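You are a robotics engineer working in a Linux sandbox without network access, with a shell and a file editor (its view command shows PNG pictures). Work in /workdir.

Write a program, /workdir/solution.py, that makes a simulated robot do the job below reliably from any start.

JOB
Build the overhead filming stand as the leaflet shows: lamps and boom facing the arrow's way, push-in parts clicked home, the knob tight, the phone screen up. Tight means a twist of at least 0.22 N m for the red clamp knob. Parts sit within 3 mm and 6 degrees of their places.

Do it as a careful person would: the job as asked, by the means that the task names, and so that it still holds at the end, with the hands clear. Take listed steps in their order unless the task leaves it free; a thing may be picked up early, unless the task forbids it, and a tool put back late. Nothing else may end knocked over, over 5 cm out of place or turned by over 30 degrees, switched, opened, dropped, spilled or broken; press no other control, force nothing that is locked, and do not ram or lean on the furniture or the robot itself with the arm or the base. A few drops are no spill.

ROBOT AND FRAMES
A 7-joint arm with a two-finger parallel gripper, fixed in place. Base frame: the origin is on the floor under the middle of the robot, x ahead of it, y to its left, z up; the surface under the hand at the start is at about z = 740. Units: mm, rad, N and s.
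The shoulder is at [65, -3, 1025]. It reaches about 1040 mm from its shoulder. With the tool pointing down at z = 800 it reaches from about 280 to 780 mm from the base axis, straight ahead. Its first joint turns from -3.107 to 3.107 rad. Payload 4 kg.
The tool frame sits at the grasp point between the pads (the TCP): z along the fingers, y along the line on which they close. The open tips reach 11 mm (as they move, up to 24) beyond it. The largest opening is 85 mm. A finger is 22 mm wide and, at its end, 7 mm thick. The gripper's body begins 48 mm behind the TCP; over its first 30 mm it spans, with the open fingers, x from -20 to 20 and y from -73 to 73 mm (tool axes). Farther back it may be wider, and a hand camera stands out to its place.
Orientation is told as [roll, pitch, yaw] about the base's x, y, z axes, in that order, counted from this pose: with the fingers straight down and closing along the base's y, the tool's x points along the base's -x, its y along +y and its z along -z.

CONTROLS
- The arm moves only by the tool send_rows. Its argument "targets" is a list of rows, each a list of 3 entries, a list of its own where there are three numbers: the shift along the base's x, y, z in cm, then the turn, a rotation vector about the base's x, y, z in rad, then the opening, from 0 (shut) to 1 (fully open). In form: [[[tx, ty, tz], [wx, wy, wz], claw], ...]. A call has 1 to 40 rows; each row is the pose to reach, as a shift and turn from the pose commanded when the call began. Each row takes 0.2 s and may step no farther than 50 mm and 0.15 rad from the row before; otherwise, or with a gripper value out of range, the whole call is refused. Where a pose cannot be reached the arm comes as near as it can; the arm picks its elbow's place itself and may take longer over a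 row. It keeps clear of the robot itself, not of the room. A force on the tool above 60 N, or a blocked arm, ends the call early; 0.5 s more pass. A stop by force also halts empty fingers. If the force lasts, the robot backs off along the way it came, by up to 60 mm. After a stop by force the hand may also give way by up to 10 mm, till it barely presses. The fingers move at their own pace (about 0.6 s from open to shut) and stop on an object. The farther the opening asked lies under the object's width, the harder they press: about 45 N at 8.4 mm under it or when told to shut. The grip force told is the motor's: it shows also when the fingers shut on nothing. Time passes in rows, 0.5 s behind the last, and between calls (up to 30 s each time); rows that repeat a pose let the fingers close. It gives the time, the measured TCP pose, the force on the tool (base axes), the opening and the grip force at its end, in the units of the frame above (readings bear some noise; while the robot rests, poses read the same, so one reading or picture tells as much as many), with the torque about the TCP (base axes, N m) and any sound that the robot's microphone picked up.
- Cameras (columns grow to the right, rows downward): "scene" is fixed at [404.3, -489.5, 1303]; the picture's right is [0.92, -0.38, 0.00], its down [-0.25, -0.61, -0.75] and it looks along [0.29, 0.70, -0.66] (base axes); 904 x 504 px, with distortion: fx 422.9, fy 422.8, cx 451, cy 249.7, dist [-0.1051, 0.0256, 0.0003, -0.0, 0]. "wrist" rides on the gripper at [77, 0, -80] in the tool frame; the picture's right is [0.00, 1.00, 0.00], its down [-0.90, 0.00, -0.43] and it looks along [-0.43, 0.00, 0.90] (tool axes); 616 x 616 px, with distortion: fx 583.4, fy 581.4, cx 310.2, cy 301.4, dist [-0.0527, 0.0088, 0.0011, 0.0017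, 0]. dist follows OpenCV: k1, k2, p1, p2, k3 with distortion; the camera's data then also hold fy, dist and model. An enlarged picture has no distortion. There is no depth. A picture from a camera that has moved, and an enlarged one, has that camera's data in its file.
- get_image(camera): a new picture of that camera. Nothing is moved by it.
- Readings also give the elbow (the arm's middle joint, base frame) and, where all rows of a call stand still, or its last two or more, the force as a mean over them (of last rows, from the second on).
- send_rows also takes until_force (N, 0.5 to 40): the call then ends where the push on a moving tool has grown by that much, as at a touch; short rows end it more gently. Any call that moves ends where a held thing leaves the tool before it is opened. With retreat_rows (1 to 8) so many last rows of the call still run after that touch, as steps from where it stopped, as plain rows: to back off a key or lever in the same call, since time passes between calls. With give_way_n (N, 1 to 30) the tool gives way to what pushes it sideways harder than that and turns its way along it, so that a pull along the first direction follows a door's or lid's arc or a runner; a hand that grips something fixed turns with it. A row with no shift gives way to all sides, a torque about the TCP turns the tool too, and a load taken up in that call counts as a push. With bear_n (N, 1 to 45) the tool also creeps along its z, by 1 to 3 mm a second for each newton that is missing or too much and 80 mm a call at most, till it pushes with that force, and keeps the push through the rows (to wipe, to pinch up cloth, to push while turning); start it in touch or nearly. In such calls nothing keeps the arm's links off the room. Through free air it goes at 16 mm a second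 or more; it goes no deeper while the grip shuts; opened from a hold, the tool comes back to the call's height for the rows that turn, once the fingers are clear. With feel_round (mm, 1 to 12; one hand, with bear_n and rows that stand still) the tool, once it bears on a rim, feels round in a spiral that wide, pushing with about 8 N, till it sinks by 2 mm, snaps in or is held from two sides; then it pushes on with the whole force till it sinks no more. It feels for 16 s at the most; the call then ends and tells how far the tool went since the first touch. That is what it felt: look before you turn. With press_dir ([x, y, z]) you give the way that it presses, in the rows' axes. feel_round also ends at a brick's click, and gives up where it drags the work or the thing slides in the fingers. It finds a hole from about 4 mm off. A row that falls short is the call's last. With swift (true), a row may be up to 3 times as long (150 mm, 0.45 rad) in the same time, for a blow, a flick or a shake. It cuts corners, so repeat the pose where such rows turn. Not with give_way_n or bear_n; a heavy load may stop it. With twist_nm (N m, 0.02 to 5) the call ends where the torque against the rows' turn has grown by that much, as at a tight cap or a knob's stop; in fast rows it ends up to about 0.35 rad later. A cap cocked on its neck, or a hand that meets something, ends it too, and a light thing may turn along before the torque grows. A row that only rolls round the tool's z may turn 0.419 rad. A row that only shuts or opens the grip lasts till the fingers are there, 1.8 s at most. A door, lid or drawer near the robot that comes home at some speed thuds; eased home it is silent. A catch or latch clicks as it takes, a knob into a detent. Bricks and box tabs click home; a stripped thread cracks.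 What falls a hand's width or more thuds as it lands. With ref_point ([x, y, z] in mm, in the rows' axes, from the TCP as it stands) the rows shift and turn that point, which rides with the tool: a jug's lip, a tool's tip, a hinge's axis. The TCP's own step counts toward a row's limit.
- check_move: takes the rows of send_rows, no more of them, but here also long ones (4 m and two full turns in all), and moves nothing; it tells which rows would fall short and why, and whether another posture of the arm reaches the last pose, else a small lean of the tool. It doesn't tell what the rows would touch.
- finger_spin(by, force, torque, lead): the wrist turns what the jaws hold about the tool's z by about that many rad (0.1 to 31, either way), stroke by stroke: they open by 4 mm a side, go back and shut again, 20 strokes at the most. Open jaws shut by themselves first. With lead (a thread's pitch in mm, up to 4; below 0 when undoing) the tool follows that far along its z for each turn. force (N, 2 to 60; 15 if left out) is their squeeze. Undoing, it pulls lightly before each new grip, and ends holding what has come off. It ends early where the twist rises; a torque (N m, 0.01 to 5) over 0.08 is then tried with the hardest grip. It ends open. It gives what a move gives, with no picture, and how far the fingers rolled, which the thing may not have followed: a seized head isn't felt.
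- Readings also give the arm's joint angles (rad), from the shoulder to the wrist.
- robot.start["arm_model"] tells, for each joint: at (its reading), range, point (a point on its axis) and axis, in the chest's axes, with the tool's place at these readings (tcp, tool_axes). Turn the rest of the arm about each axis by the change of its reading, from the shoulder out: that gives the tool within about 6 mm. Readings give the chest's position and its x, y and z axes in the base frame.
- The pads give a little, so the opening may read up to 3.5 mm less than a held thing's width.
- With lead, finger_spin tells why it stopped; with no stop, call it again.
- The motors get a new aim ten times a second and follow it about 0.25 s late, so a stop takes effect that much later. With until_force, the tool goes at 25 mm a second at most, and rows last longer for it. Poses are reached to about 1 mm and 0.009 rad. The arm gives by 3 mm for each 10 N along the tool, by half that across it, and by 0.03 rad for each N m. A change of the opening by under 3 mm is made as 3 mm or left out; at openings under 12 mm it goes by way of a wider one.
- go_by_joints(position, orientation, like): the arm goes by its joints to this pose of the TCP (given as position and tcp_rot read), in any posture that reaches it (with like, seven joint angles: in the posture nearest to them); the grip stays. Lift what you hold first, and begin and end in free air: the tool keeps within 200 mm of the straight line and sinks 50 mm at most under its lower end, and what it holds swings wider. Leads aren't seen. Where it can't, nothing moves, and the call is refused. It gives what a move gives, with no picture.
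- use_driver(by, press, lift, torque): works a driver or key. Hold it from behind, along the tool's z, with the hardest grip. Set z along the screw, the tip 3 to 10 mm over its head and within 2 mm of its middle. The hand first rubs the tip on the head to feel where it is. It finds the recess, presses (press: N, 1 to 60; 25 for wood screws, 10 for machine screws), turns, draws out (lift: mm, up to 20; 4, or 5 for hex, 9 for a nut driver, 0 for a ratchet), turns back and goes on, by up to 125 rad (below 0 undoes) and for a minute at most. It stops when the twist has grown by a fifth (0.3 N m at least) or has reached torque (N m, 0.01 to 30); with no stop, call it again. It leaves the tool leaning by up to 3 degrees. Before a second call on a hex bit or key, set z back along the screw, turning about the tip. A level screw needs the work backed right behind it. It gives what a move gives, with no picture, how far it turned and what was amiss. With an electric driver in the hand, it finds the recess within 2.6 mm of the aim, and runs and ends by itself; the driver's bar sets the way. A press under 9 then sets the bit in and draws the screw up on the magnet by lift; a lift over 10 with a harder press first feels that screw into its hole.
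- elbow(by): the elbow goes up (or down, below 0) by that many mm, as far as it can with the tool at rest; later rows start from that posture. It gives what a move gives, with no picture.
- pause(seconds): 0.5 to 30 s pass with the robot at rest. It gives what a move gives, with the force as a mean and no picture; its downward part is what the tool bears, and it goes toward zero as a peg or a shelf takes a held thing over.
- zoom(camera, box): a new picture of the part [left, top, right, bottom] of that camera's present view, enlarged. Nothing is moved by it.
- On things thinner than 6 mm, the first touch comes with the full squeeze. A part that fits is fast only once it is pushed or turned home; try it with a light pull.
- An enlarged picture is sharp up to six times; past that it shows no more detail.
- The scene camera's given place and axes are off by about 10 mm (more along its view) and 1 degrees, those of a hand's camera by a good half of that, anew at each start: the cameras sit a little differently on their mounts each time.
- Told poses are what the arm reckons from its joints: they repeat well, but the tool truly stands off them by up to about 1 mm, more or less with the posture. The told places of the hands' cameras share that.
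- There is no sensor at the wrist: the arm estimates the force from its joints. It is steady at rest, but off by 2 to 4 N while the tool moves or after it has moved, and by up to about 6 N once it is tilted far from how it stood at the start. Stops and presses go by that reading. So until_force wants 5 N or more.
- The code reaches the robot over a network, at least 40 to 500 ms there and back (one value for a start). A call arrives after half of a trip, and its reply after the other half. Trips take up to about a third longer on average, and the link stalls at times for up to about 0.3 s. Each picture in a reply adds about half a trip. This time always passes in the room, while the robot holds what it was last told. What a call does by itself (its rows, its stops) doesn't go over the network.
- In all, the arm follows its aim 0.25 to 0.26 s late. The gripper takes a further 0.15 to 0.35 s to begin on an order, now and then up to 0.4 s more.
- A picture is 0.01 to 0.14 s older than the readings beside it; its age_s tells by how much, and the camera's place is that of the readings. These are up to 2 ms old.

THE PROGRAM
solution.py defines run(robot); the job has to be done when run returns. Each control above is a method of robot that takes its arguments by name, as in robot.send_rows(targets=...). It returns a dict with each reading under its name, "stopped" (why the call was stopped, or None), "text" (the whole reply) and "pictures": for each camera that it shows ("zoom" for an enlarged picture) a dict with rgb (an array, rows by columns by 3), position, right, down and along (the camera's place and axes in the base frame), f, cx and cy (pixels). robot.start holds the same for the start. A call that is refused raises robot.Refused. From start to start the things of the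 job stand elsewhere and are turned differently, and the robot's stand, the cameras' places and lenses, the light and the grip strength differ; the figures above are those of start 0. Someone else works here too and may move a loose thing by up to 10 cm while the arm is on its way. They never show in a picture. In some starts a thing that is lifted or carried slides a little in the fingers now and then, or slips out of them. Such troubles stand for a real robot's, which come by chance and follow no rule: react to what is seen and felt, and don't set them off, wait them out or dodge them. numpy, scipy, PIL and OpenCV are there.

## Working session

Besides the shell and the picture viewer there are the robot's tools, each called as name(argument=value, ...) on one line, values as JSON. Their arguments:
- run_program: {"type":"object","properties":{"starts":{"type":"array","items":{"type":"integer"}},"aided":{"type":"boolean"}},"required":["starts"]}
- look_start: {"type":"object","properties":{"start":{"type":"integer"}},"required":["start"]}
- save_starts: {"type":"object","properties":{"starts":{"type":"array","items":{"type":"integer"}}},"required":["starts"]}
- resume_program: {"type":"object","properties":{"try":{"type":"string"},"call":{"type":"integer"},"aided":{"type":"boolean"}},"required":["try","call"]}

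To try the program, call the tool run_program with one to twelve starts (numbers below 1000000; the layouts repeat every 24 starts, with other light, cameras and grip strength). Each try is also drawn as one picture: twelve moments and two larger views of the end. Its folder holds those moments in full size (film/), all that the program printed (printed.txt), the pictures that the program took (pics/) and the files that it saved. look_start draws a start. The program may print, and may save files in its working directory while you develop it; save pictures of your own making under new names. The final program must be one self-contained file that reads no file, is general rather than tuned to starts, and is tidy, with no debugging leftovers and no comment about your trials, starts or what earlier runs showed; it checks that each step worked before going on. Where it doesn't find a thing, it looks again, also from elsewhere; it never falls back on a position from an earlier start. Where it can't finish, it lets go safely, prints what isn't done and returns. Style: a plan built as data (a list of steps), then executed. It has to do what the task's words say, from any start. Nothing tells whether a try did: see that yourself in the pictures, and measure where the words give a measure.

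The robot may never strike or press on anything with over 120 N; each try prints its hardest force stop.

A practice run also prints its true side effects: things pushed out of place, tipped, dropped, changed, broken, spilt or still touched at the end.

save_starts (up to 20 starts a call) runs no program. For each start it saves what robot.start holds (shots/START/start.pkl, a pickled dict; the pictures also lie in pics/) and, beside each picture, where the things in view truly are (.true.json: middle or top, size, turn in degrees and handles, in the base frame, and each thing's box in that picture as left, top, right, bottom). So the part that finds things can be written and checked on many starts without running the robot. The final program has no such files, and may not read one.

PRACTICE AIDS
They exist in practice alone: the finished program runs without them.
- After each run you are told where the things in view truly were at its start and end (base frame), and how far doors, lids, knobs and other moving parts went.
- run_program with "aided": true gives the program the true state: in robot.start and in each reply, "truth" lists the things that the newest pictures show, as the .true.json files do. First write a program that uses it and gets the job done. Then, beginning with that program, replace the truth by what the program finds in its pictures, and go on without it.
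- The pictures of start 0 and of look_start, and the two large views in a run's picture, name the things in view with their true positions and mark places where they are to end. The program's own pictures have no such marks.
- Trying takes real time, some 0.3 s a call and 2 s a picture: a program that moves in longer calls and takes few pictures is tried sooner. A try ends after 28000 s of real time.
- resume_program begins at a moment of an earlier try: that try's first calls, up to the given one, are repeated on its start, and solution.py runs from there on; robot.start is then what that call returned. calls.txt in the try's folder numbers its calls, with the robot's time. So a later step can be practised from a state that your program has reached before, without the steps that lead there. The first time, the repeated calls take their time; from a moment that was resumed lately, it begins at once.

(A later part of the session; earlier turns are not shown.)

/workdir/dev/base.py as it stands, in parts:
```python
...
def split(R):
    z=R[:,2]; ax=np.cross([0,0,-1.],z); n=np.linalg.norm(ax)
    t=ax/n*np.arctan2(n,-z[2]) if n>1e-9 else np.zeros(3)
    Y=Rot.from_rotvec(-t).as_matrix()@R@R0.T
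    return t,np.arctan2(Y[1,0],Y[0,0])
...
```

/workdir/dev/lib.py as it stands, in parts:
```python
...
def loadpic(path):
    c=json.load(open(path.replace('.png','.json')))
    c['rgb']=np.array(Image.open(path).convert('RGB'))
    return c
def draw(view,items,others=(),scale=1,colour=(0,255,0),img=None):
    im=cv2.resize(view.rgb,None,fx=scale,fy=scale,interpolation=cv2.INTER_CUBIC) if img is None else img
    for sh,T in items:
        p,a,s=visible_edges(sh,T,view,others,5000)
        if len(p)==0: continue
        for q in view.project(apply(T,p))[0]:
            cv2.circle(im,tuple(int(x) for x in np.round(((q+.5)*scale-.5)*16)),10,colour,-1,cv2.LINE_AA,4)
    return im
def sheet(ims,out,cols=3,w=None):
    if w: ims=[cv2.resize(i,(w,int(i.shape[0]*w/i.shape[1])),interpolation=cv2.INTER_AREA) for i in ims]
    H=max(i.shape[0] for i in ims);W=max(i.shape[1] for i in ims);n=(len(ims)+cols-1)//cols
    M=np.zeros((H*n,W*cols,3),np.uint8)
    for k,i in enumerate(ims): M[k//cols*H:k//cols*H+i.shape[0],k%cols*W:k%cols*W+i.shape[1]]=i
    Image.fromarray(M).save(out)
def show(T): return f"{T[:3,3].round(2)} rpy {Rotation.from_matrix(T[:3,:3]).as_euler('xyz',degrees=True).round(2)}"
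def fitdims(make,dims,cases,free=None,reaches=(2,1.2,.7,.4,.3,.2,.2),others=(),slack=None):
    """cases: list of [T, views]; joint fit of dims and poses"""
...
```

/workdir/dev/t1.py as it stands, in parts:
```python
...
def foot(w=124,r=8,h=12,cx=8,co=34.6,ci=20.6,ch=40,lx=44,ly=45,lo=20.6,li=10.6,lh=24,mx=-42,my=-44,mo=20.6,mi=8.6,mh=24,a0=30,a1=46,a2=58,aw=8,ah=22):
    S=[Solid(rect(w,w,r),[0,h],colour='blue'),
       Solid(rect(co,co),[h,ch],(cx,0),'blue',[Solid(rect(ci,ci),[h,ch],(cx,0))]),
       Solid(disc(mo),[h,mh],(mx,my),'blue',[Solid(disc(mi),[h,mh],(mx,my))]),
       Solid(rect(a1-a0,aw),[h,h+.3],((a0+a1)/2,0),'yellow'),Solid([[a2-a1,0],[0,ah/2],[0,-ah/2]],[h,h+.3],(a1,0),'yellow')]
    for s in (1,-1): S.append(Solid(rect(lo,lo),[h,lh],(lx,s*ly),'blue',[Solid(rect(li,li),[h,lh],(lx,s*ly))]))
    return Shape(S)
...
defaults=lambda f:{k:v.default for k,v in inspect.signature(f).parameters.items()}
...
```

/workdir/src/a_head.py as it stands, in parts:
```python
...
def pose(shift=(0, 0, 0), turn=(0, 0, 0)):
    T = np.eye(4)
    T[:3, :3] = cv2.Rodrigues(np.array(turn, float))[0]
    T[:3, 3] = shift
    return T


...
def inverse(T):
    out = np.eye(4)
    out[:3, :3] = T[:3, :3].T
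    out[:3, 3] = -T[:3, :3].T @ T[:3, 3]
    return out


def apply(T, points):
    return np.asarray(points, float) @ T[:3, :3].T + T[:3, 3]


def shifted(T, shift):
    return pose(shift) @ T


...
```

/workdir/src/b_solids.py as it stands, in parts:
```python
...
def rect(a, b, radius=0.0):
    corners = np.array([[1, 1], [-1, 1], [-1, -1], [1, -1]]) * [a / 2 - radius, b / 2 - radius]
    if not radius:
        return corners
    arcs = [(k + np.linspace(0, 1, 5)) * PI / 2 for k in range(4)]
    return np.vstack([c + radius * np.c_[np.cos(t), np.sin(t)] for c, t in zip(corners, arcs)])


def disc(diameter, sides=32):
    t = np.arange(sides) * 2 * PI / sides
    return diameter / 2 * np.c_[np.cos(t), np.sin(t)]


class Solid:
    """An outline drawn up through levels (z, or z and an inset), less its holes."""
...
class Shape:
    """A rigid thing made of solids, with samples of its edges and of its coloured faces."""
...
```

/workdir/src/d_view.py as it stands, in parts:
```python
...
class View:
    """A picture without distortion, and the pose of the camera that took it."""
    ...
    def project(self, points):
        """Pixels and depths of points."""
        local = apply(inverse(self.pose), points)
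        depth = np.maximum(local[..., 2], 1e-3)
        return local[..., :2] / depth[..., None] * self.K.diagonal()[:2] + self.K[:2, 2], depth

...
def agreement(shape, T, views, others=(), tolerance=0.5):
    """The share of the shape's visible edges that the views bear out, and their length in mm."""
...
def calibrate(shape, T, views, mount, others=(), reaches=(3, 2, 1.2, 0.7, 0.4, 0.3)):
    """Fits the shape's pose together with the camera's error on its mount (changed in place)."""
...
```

View /workdir/dev/a.png

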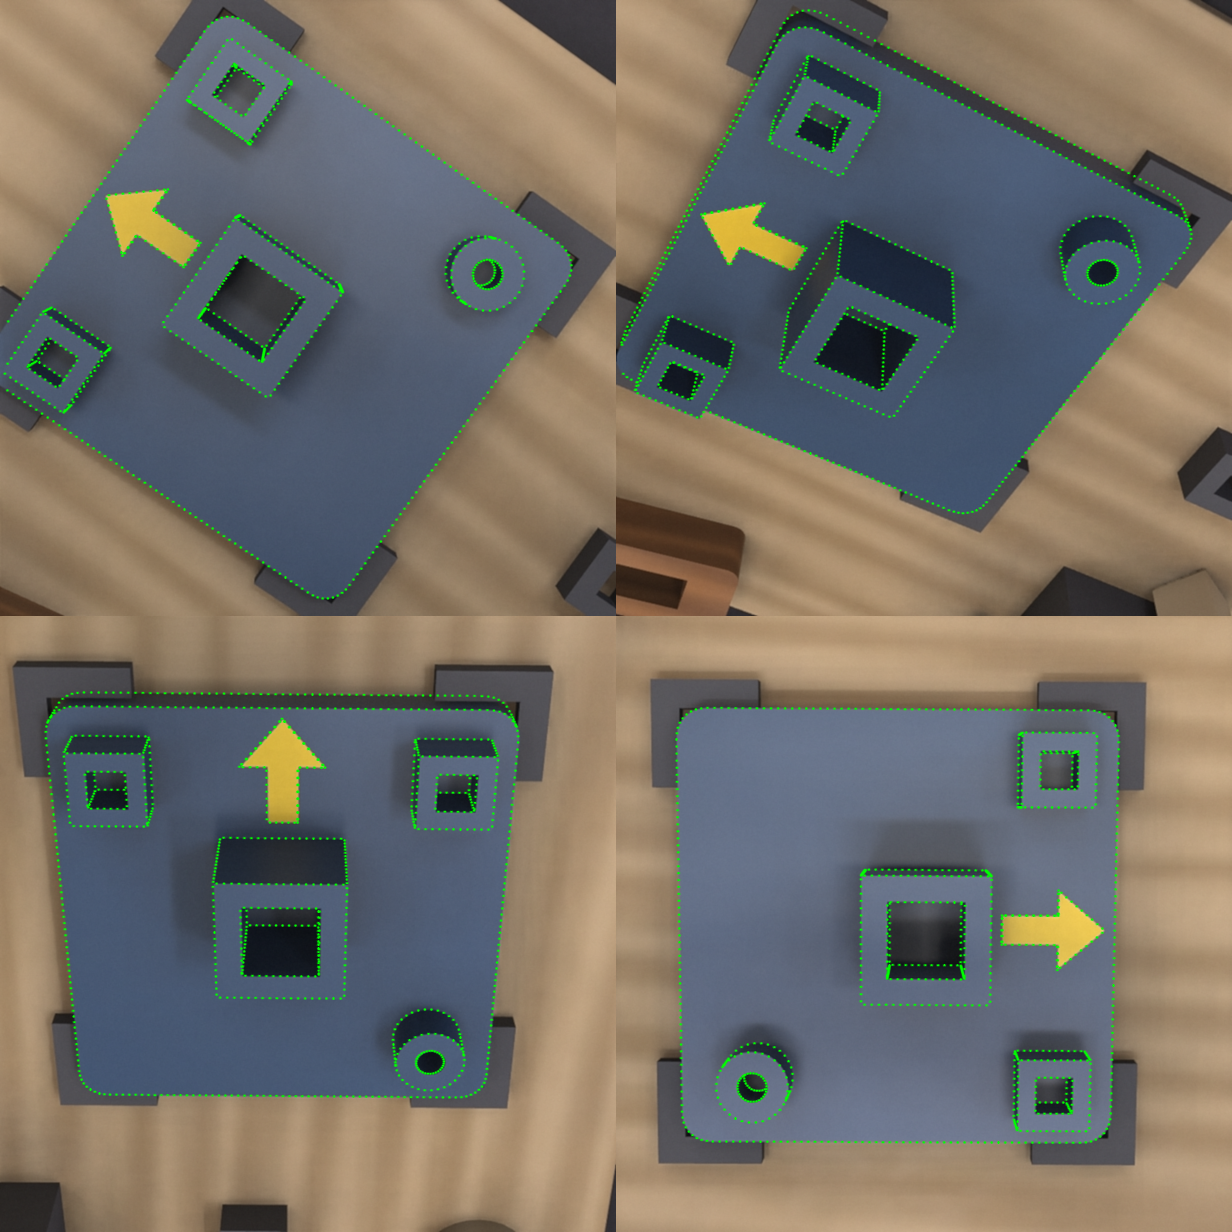

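```bash
cd /workdir; cat > dev/t2.py <<'E'
exec(open('/workdir/dev/t1.py').read().split("if __name__")[0])
sh=foot(cx=8,co=34,ci=20.4,lo=20,li=10.3,lh=25,mx=-40,my=-43,mo=20,mi=8.3,a2=59)
T=calibrate(sh,pose((575,93,749),(0,0,-PI/2)),V,mount,reaches=(10,8,6,4,3,2,1.2,.7,.4)); print(show(T),show(mount))
dz=T[2,3]-749
Z=lambda *ns:[View(loadpic(glob.glob(D+f'{n:03d}_*.png')[0]),mount) for n in ns]
rad=np.radians
def column(w=20,c0=135,c1=141,cw=34,t1=155,t2=158,ti=1.5,tw=20,sd=8,s1=166,s2=167.5,si=1.2):
    return Shape([Solid(rect(w,w),[(0,.8),.8,c0],colour='steel'),Solid(rect(cw,cw),[c0,c1],colour='dark'),Solid(rect(tw,tw),[c1,t1,(t2,ti)],colour='steel'),Solid(disc(sd,16),[t2,s1,(s2,si)],colour='steel')],1.5)
def mic(pd=8,p1=12,sd=16,s1=56,hd=24,h1=61,h2=78,i0=4,i2=7):
    return Shape([Solid(disc(pd),[0,p1]),Solid(disc(sd),[p1,s1]),Solid(disc(hd),[(s1,i0),h1,h2,(h2+3.5,i2*.35),(84,i2)])],1.5)
def lamp(pw=10,p1=12,sd=16,s1=64,a=22,b=36,r=2.5,top=92,yw=30,y0=67,y1=89,yt=.4):
    lv=[(s1,r),(s1+.29*r,.29*r),s1+r,top-r,(top-.29*r,.29*r),(top,r)]
    return Shape([Solid(rect(pw,pw),[0,p1]),Solid(disc(sd),[p1,s1]),Solid(rect(a,b,r+.01),lv),Solid(rect(yt,yw),[y0,y1],(a/2+yt/2,0))],1.5)
def star(d,d2):
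    o=disc(d,24); o[1::2]*=d2/d; return o
def knob(d=42,d2=39,h=14,h0=3,hd=8.4,bd=34):
    hole=[Solid(disc(hd),[0,h])]
    return Shape([Solid(star(d,d2),[h0,h],holes=hole)],1.5)
def weight(d=36,h=14,hd=8.6):
    return Shape([Solid(disc(d),[0,h],holes=[Solid(disc(hd),[0,h])])],1.5)
def boom(x0=-88,x1=134,w=32,h=20,r=6,hw=20.4,sx=105,sl=32,sw=14,px=-72,pd=8,ph=54):
    return Shape([Solid(rect(x1-x0,w,r),[0,h],((x0+x1)/2,0),holes=[Solid(rect(hw,hw),[0,h]),Solid(rect(sl,sw),[0,h],(sx,0))]),Solid(disc(pd,16),[h,ph-3,(ph,1.5)],(px,0))])
def cradle(a=67,b=133,z0=12,z1=16,z2=24,ww=40,wl=56,wa=20,wb=17,wy=50,ra=3,r0=36,e0=13,e1=30,ta=30,tb=13):
    H=[Solid(rect(wa,wb),[z0,z1],(0,s*wy)) for s in (1,-1)]+[Solid(rect(a-ww,wl),[z0,z1],(s*a/2,0)) for s in (1,-1)]
    S=[Solid(rect(a,b),[z0,z1],holes=H),Solid(rect(ta,tb),[0,z0])]
    for sx in (1,-1):
        for sy in (1,-1):
            S.append(Solid(rect(ra,b/2-r0),[z1,z2],(sx*(a-ra)/2,sy*(b/2+r0)/2)))
            S.append(Solid(rect(e1-e0,ra),[z1,z2],(sx*(e0+e1)/2,sy*(b-ra)/2)))
    return Shape(S)
def phone(a=58,b=124,h=8,r=8,ga=54.5,gb=120.5,gr=6,sa=51,s0=-51,s1=53):
    return Shape([Solid(rect(a,b,r),[0,h]),Solid(rect(ga,gb,gr),[h,h+.2]),Solid(rect(sa,s1-s0),[h+.2,h+.3],(0,(s0+s1)/2))])
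ims=[]
def job(f,cases,fixed=(),pics=()):
    d=defaults(f); sh=f(**d)
    for c in cases: c[0]=fit(sh,shifted(c[0],(0,0,dz)),c[1],slack=(np.eye(3),(2,2,.3,.005,.005,.05)),reaches=(3,2,1)); c.append([10,10,.1,.002,.002,.2])
    d=fitdims(f,d,cases,[k for k in d if k not in fixed],reaches=(3,3,2,2,1.2,.7,.4,.3,.2,.2)); sh=f(**d)
    for c in cases: print('  ',f.__name__,show(c[0]),agreement(sh,c[0],c[1]))
    for ci,vi in pics: ims.append(draw(cases[ci][1][vi],[(sh,cases[ci][0])]))
if __name__=='__main__':
    job(column,[[pose((641,246,749),(0,0,rad(60))),Z(25,27,28,33)]],pics=[(0,1),(0,3)])
    job(mic,[[pose((689,189,749)),Z(25,29,32)]],pics=[(0,1)])
    job(lamp,[[pose((740,416,740),(0,0,rad(-15))),Z(30,34,37)]],pics=[(0,0)])
    job(knob,[[pose((522,325,749),(0,0,0)),Z(41)]],['h','bd'],pics=[(0,0)])
    job(weight,[[pose((509,234,749),(0,0,0)),Z(42)]],['h'])
    job(boom,[[pose((721,-9,749),(0,0,rad(99)))@pose((-23,0,0)),Z(46,49)]],['x0'],pics=[(0,0)])
    job(cradle,[[pose((449,-73,740),(0,0,rad(54))),Z(53,56)]],['ta','tb'],pics=[(0,0),(0,1)])
    job(phone,[[pose((555,-235,758),(0,0,rad(-90))),Z(60,63)]],pics=[(0,0)])
    sheet(ims,'dev/a.png',3)
E
python3 dev/t2.py
```

```text
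[575.14  92.53 750.16] rpy [ -0.02   0.07 -89.67] [ 4.86 -2.57  1.26] rpy [-0.08  0.56 -0.66]
{'w': '20.04±0.04', 'c0': '132.69±0.12', 'c1': '140.71±0.11', 'cw': '33.64±0.06', 't1': '156.41±0.30', 't2': '158.81±0.11', 'ti': '1.57±0.05', 'tw': '19.75±0.06', 'sd': '7.40±0.12', 's1': '166.83±0.24', 's2': '167.53±0.74', 'si': '1.19±1.31'}
   column [641.06 246.05 750.38] rpy [-0.31 -0.14 60.65] (np.float64(0.6996573032495884), np.float64(1537.1730950698725))
{'pd': '8.07±0.25', 'p1': '12.33±0.25', 'sd': '15.13±0.10', 's1': '54.87±0.42', 'hd': '23.67±0.12', 'h1': '61.39±0.44', 'h2': '77.72±0.23', 'i0': '3.47±0.39', 'i2': '8.05±0.65'}
   mic [689.74 188.79 749.59] rpy [-0.06 -0.21  2.  ] (np.float64(0.6492654161534912), np.float64(622.6150621998904))
{'pw': '10.23±0.15', 'p1': '11.41±0.19', 'sd': '16.07±0.11', 's1': '64.41±0.20', 'a': '23.72±0.32', 'b': '36.50±0.32', 'r': '2.67±0.46', 'top': '90.77±0.23', 'yw': '30.00±2.00', 'y0': '67.00±2.00', 'y1': '89.00±2.00', 'yt': '0.40±2.00'}
   lamp [740.09 416.37 740.67] rpy [  0.59  -0.07 -14.33] (np.float64(0.5830199808058544), np.float64(895.2951226238376))
{'d': '42.00±2.00', 'd2': '39.00±2.00', 'h0': '3.00±2.00', 'hd': '8.58±0.10'}
   knob [522.12 324.85 750.16] rpy [ 0. -0.  0.] (np.float64(0.9965366178677798), np.float64(23.483019587601348))
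{'d': '38.02±0.05', 'hd': '8.95±0.09'}
   weight [509.61 233.77 750.19] rpy [-0.03 -0.07  1.21] (np.float64(0.8835903476182696), np.float64(198.28201655964187))
{'x1': '134.78±0.13', 'w': '32.31±0.06', 'h': '19.58±0.10', 'r': '5.96±0.30', 'hw': '20.22±0.12', 'sx': '103.75±0.13', 'sl': '30.19±0.18', 'sw': '14.11±0.13', 'px': '-71.51±0.36', 'pd': '8.31±0.46', 'ph': '55.10±1.23'}
   boom [725.16 -33.27 750.94] rpy [-0.21 -0.11 99.79] (np.float64(0.8618462565200642), np.float64(2034.8701820341676))
{'a': '67.30±0.05', 'b': '133.24±0.07', 'z0': '11.60±0.12', 'z1': '16.68±0.11', 'z2': '23.61±0.11', 'ww': '40.42±0.07', 'wl': '55.58±0.11', 'wa': '19.63±0.08', 'wb': '16.61±0.08', 'wy': '49.99±0.04', 'ra': '1.95±0.04', 'r0': '35.90±0.11', 'e0': '12.87±0.08', 'e1': '29.95±0.13'}
   cradle [448.9  -73.74 741.34] rpy [ 0.07  0.07 54.5 ] (np.float64(0.791610205203321), np.float64(2314.7918436965797))
{'a': '58.13±0.12', 'b': '124.06±0.13', 'h': '7.94±0.05', 'r': '7.43±0.26', 'ga': '53.12±0.18', 'gb': '119.73±0.14', 'gr': '4.92±0.34', 'sa': '53.76±0.12', 's0': '-51.92±0.08', 's1': '51.76±0.12'}
   phone [ 554.67 -234.8   759.51] rpy [ -0.17   0.29 -89.78] (np.float64(0.8842970796743089), np.float64(1998.3696133610151))
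```

View /workdir/dev/a.png

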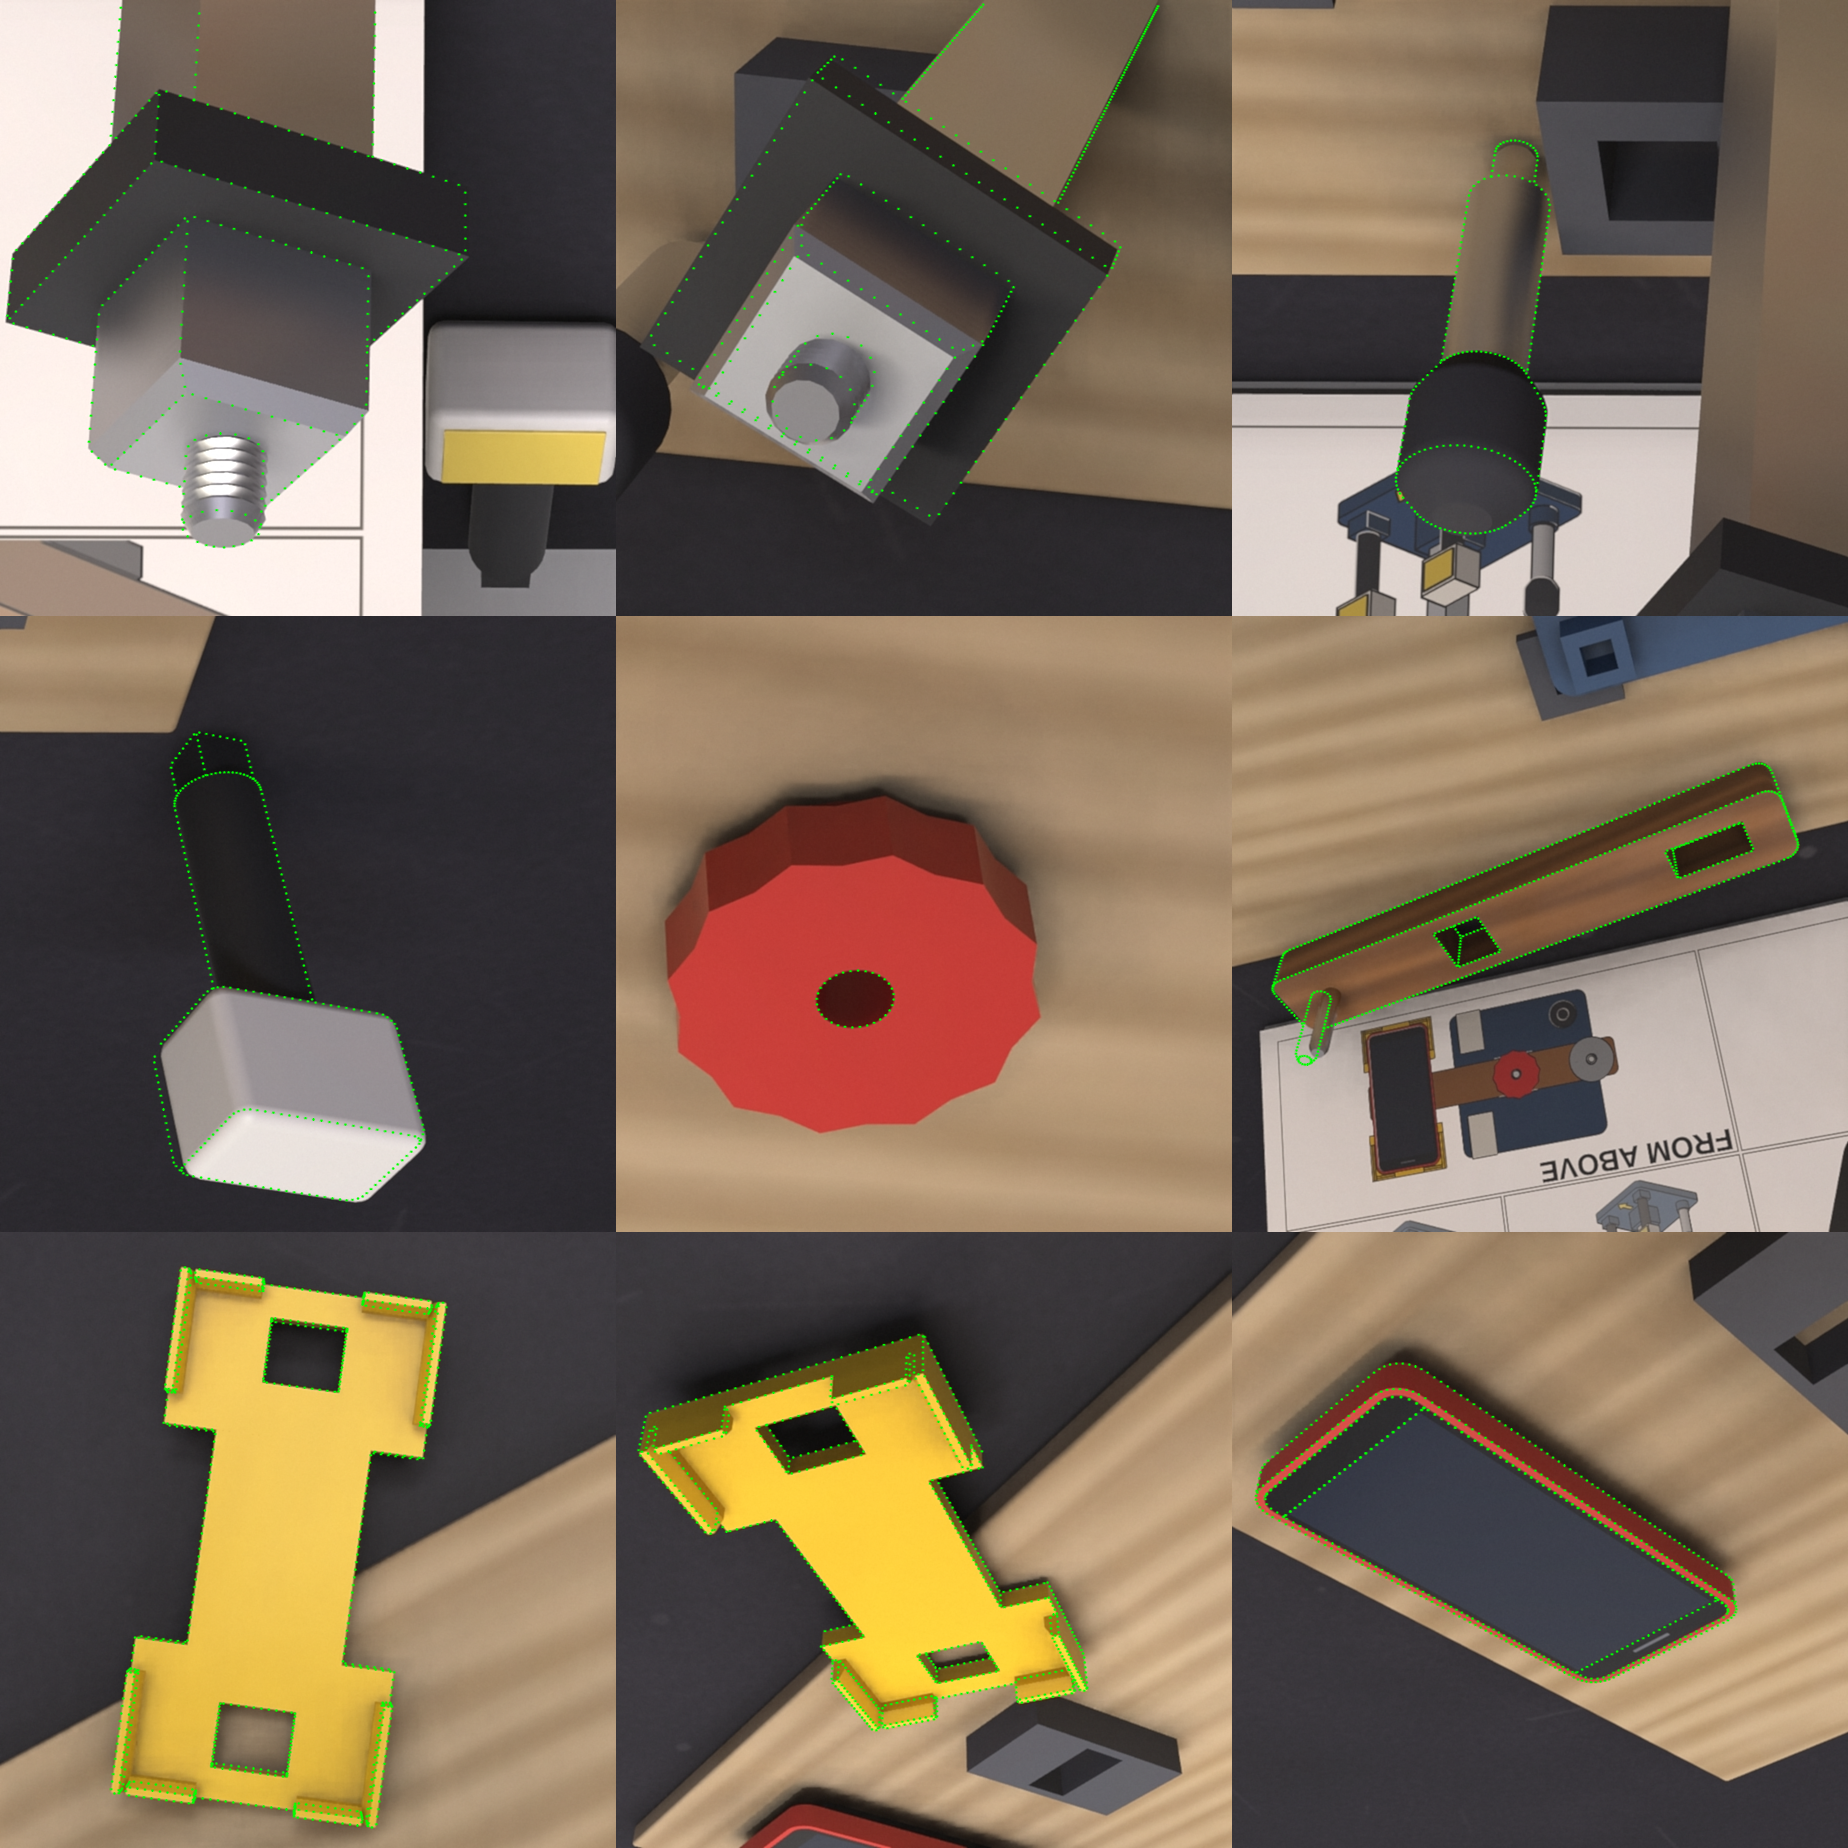

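```bash
cd /workdir; cat > dev/t3.py <<'E'
exec(open('/workdir/dev/t2.py').read().split("if __name__")[0])
Tf=T
def ortho(v,z,x0,x1,y0,y1,s):
    xs=np.arange(x0,x1,1/s);ys=np.arange(y1,y0,-1/s)
    P=np.stack([*np.meshgrid(xs,ys),np.full((len(ys),len(xs)),z)],-1)
    return cv2.remap(v.rgb,v.project(apply(Tf,P))[0].astype(np.float32),None,cv2.INTER_LINEAR)
def at(v,uv,z):
    d=np.c_[(np.array(uv,float)-v.K[:2,2])/v.K.diagonal()[:2],np.ones(len(uv))]@(inverse(Tf)@v.pose)[:3,:3].T; e=(inverse(Tf)@v.pose)[:3,3]
    return (e+d*((z-e[2])/d[:,2])[:,None]).round(1)
v=Z(25)[0]
print('mic holder',at(v,[[176,69],[244,69]],12), 'col holder bottom',at(v,[[174,162]],0),'top',at(v,[[168,206],[177,276]],24))
print('lamp holders',at(v,[[377,179],[439,179],[543,180],[607,180]],0),at(v,[[376,244],[439,244],[536,245],[601,245]],12))
print('leaflet corner',at(v,[[344,342]],-9))
v=Z(34)[0]; print(at(v,[[123,1378-1232],[201,1384-1232],[332,1398-1232],[413,1406-1232],[130,1301-1232]],12),at(v,[[497,1523-1232]],0),at(v,[[69,1592-1232]],-7))
v=Z(38)[0]; print('leaflet plate',at(v,[[790-616,1589-1232]],-7),'table edge',at(v,[[300,1680-1232]],-9))
v=Z(56)[0]; print('cradle holder',at(v,[[967-616,1156-616],[1106-616,1199-616],[1182-616,1158-616],[1037-616,1108-616]],13),at(v,[[966-616,1122-616],[1178-616,1124-616]],0))
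v=Z(17)[0]; print('brackets',at(v,[[35,680-616],[144,680-616],[37,787-616],[529,683-616],[42,1163-616],[148,1163-616],[520,1164-616]],6))
v=Z(20)[0]; print('bracket h',at(v,[[625-616,664-616]],0),at(v,[[624-616,669-616]],4),at(v,[[624-616,669-616]],6))
ims=[ortho(v,0,-400,420,-150,260,1) for v in Z(24,45,59,5)]
sheet(ims,'dev/a.png',2)
E
python3 dev/t3.py
```

```text
Traceback (most recent call last):
  File "/workdir/dev/t3.py", line 1, in <module>
    exec(open('/workdir/dev/t2.py').read().split("if __name__")[0])
    ~~~~^^^^^^^^^^^^^^^^^^^^^^^^^^^^^^^^^^^^^^^^^^^^^^^^^^^^^^^^^^^
  File "<string>", line 1
    exec(open('/workdir/dev/t1.py').read().split("
                                                 ^
SyntaxError: unterminated string literal (detected at line 1)
```

```bash
cd /workdir; sed -i '1s/.*/exec(open("dev\/t2.py").read().split("\\nif __name__")[0])/' dev/t3.py; python3 dev/t3.py
```

```text
[575.14  92.53 750.16] rpy [ -0.02   0.07 -89.67] [ 4.86 -2.57  1.26] rpy [-0.08  0.56 -0.66]
mic holder [[-115.2   22.4   12. ]
 [-138.1   22.2   12. ]] col holder bottom [[-106.9   76.     0. ]] top [[-107.2   75.5   24. ]
 [-106.   114.7   24. ]]
lamp holders [[-184.6   84.2    0. ]
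 [-208.7   84.     0. ]
 [-249.1   84.1    0. ]
 [-274.    83.9    0. ]] [[-184.7  108.3   12. ]
 [-209.8  108.1   12. ]
 [-248.5  108.3   12. ]
 [-274.5  108.    12. ]]
leaflet corner [[-172.   199.6   -9. ]]
[[-184.6  108.9   12. ]
 [-208.3  108.2   12. ]
 [-248.4  108.3   12. ]
 [-273.4  108.2   12. ]
 [-184.7   84.7   12. ]] [[-310.9  150.3    0. ]] [[-171.5  196.    -7. ]]
leaflet plate [[-170.7  388.4   -7. ]] table edge [[-195.1  419.7   -9. ]]
cradle holder [[241.7 -50.7  13. ]
 [241.4   8.6  13. ]
 [203.6   9.   13. ]
 [203.7 -51.1  13. ]] [[242.4 -50.3   0. ]
 [204.   10.    0. ]]
brackets [[-70.   70.    6. ]
 [-39.1  70.2   6. ]
 [-69.9  39.9   6. ]
 [ 70.3  70.1   6. ]
 [-70.3 -70.4   6. ]
 [-39.1 -70.3   6. ]
 [ 71.  -70.3   6. ]]
bracket h [[-70.1 -70.8   0. ]] [[-70.  -70.2   4. ]] [[-70.6 -69.7   6. ]]
```

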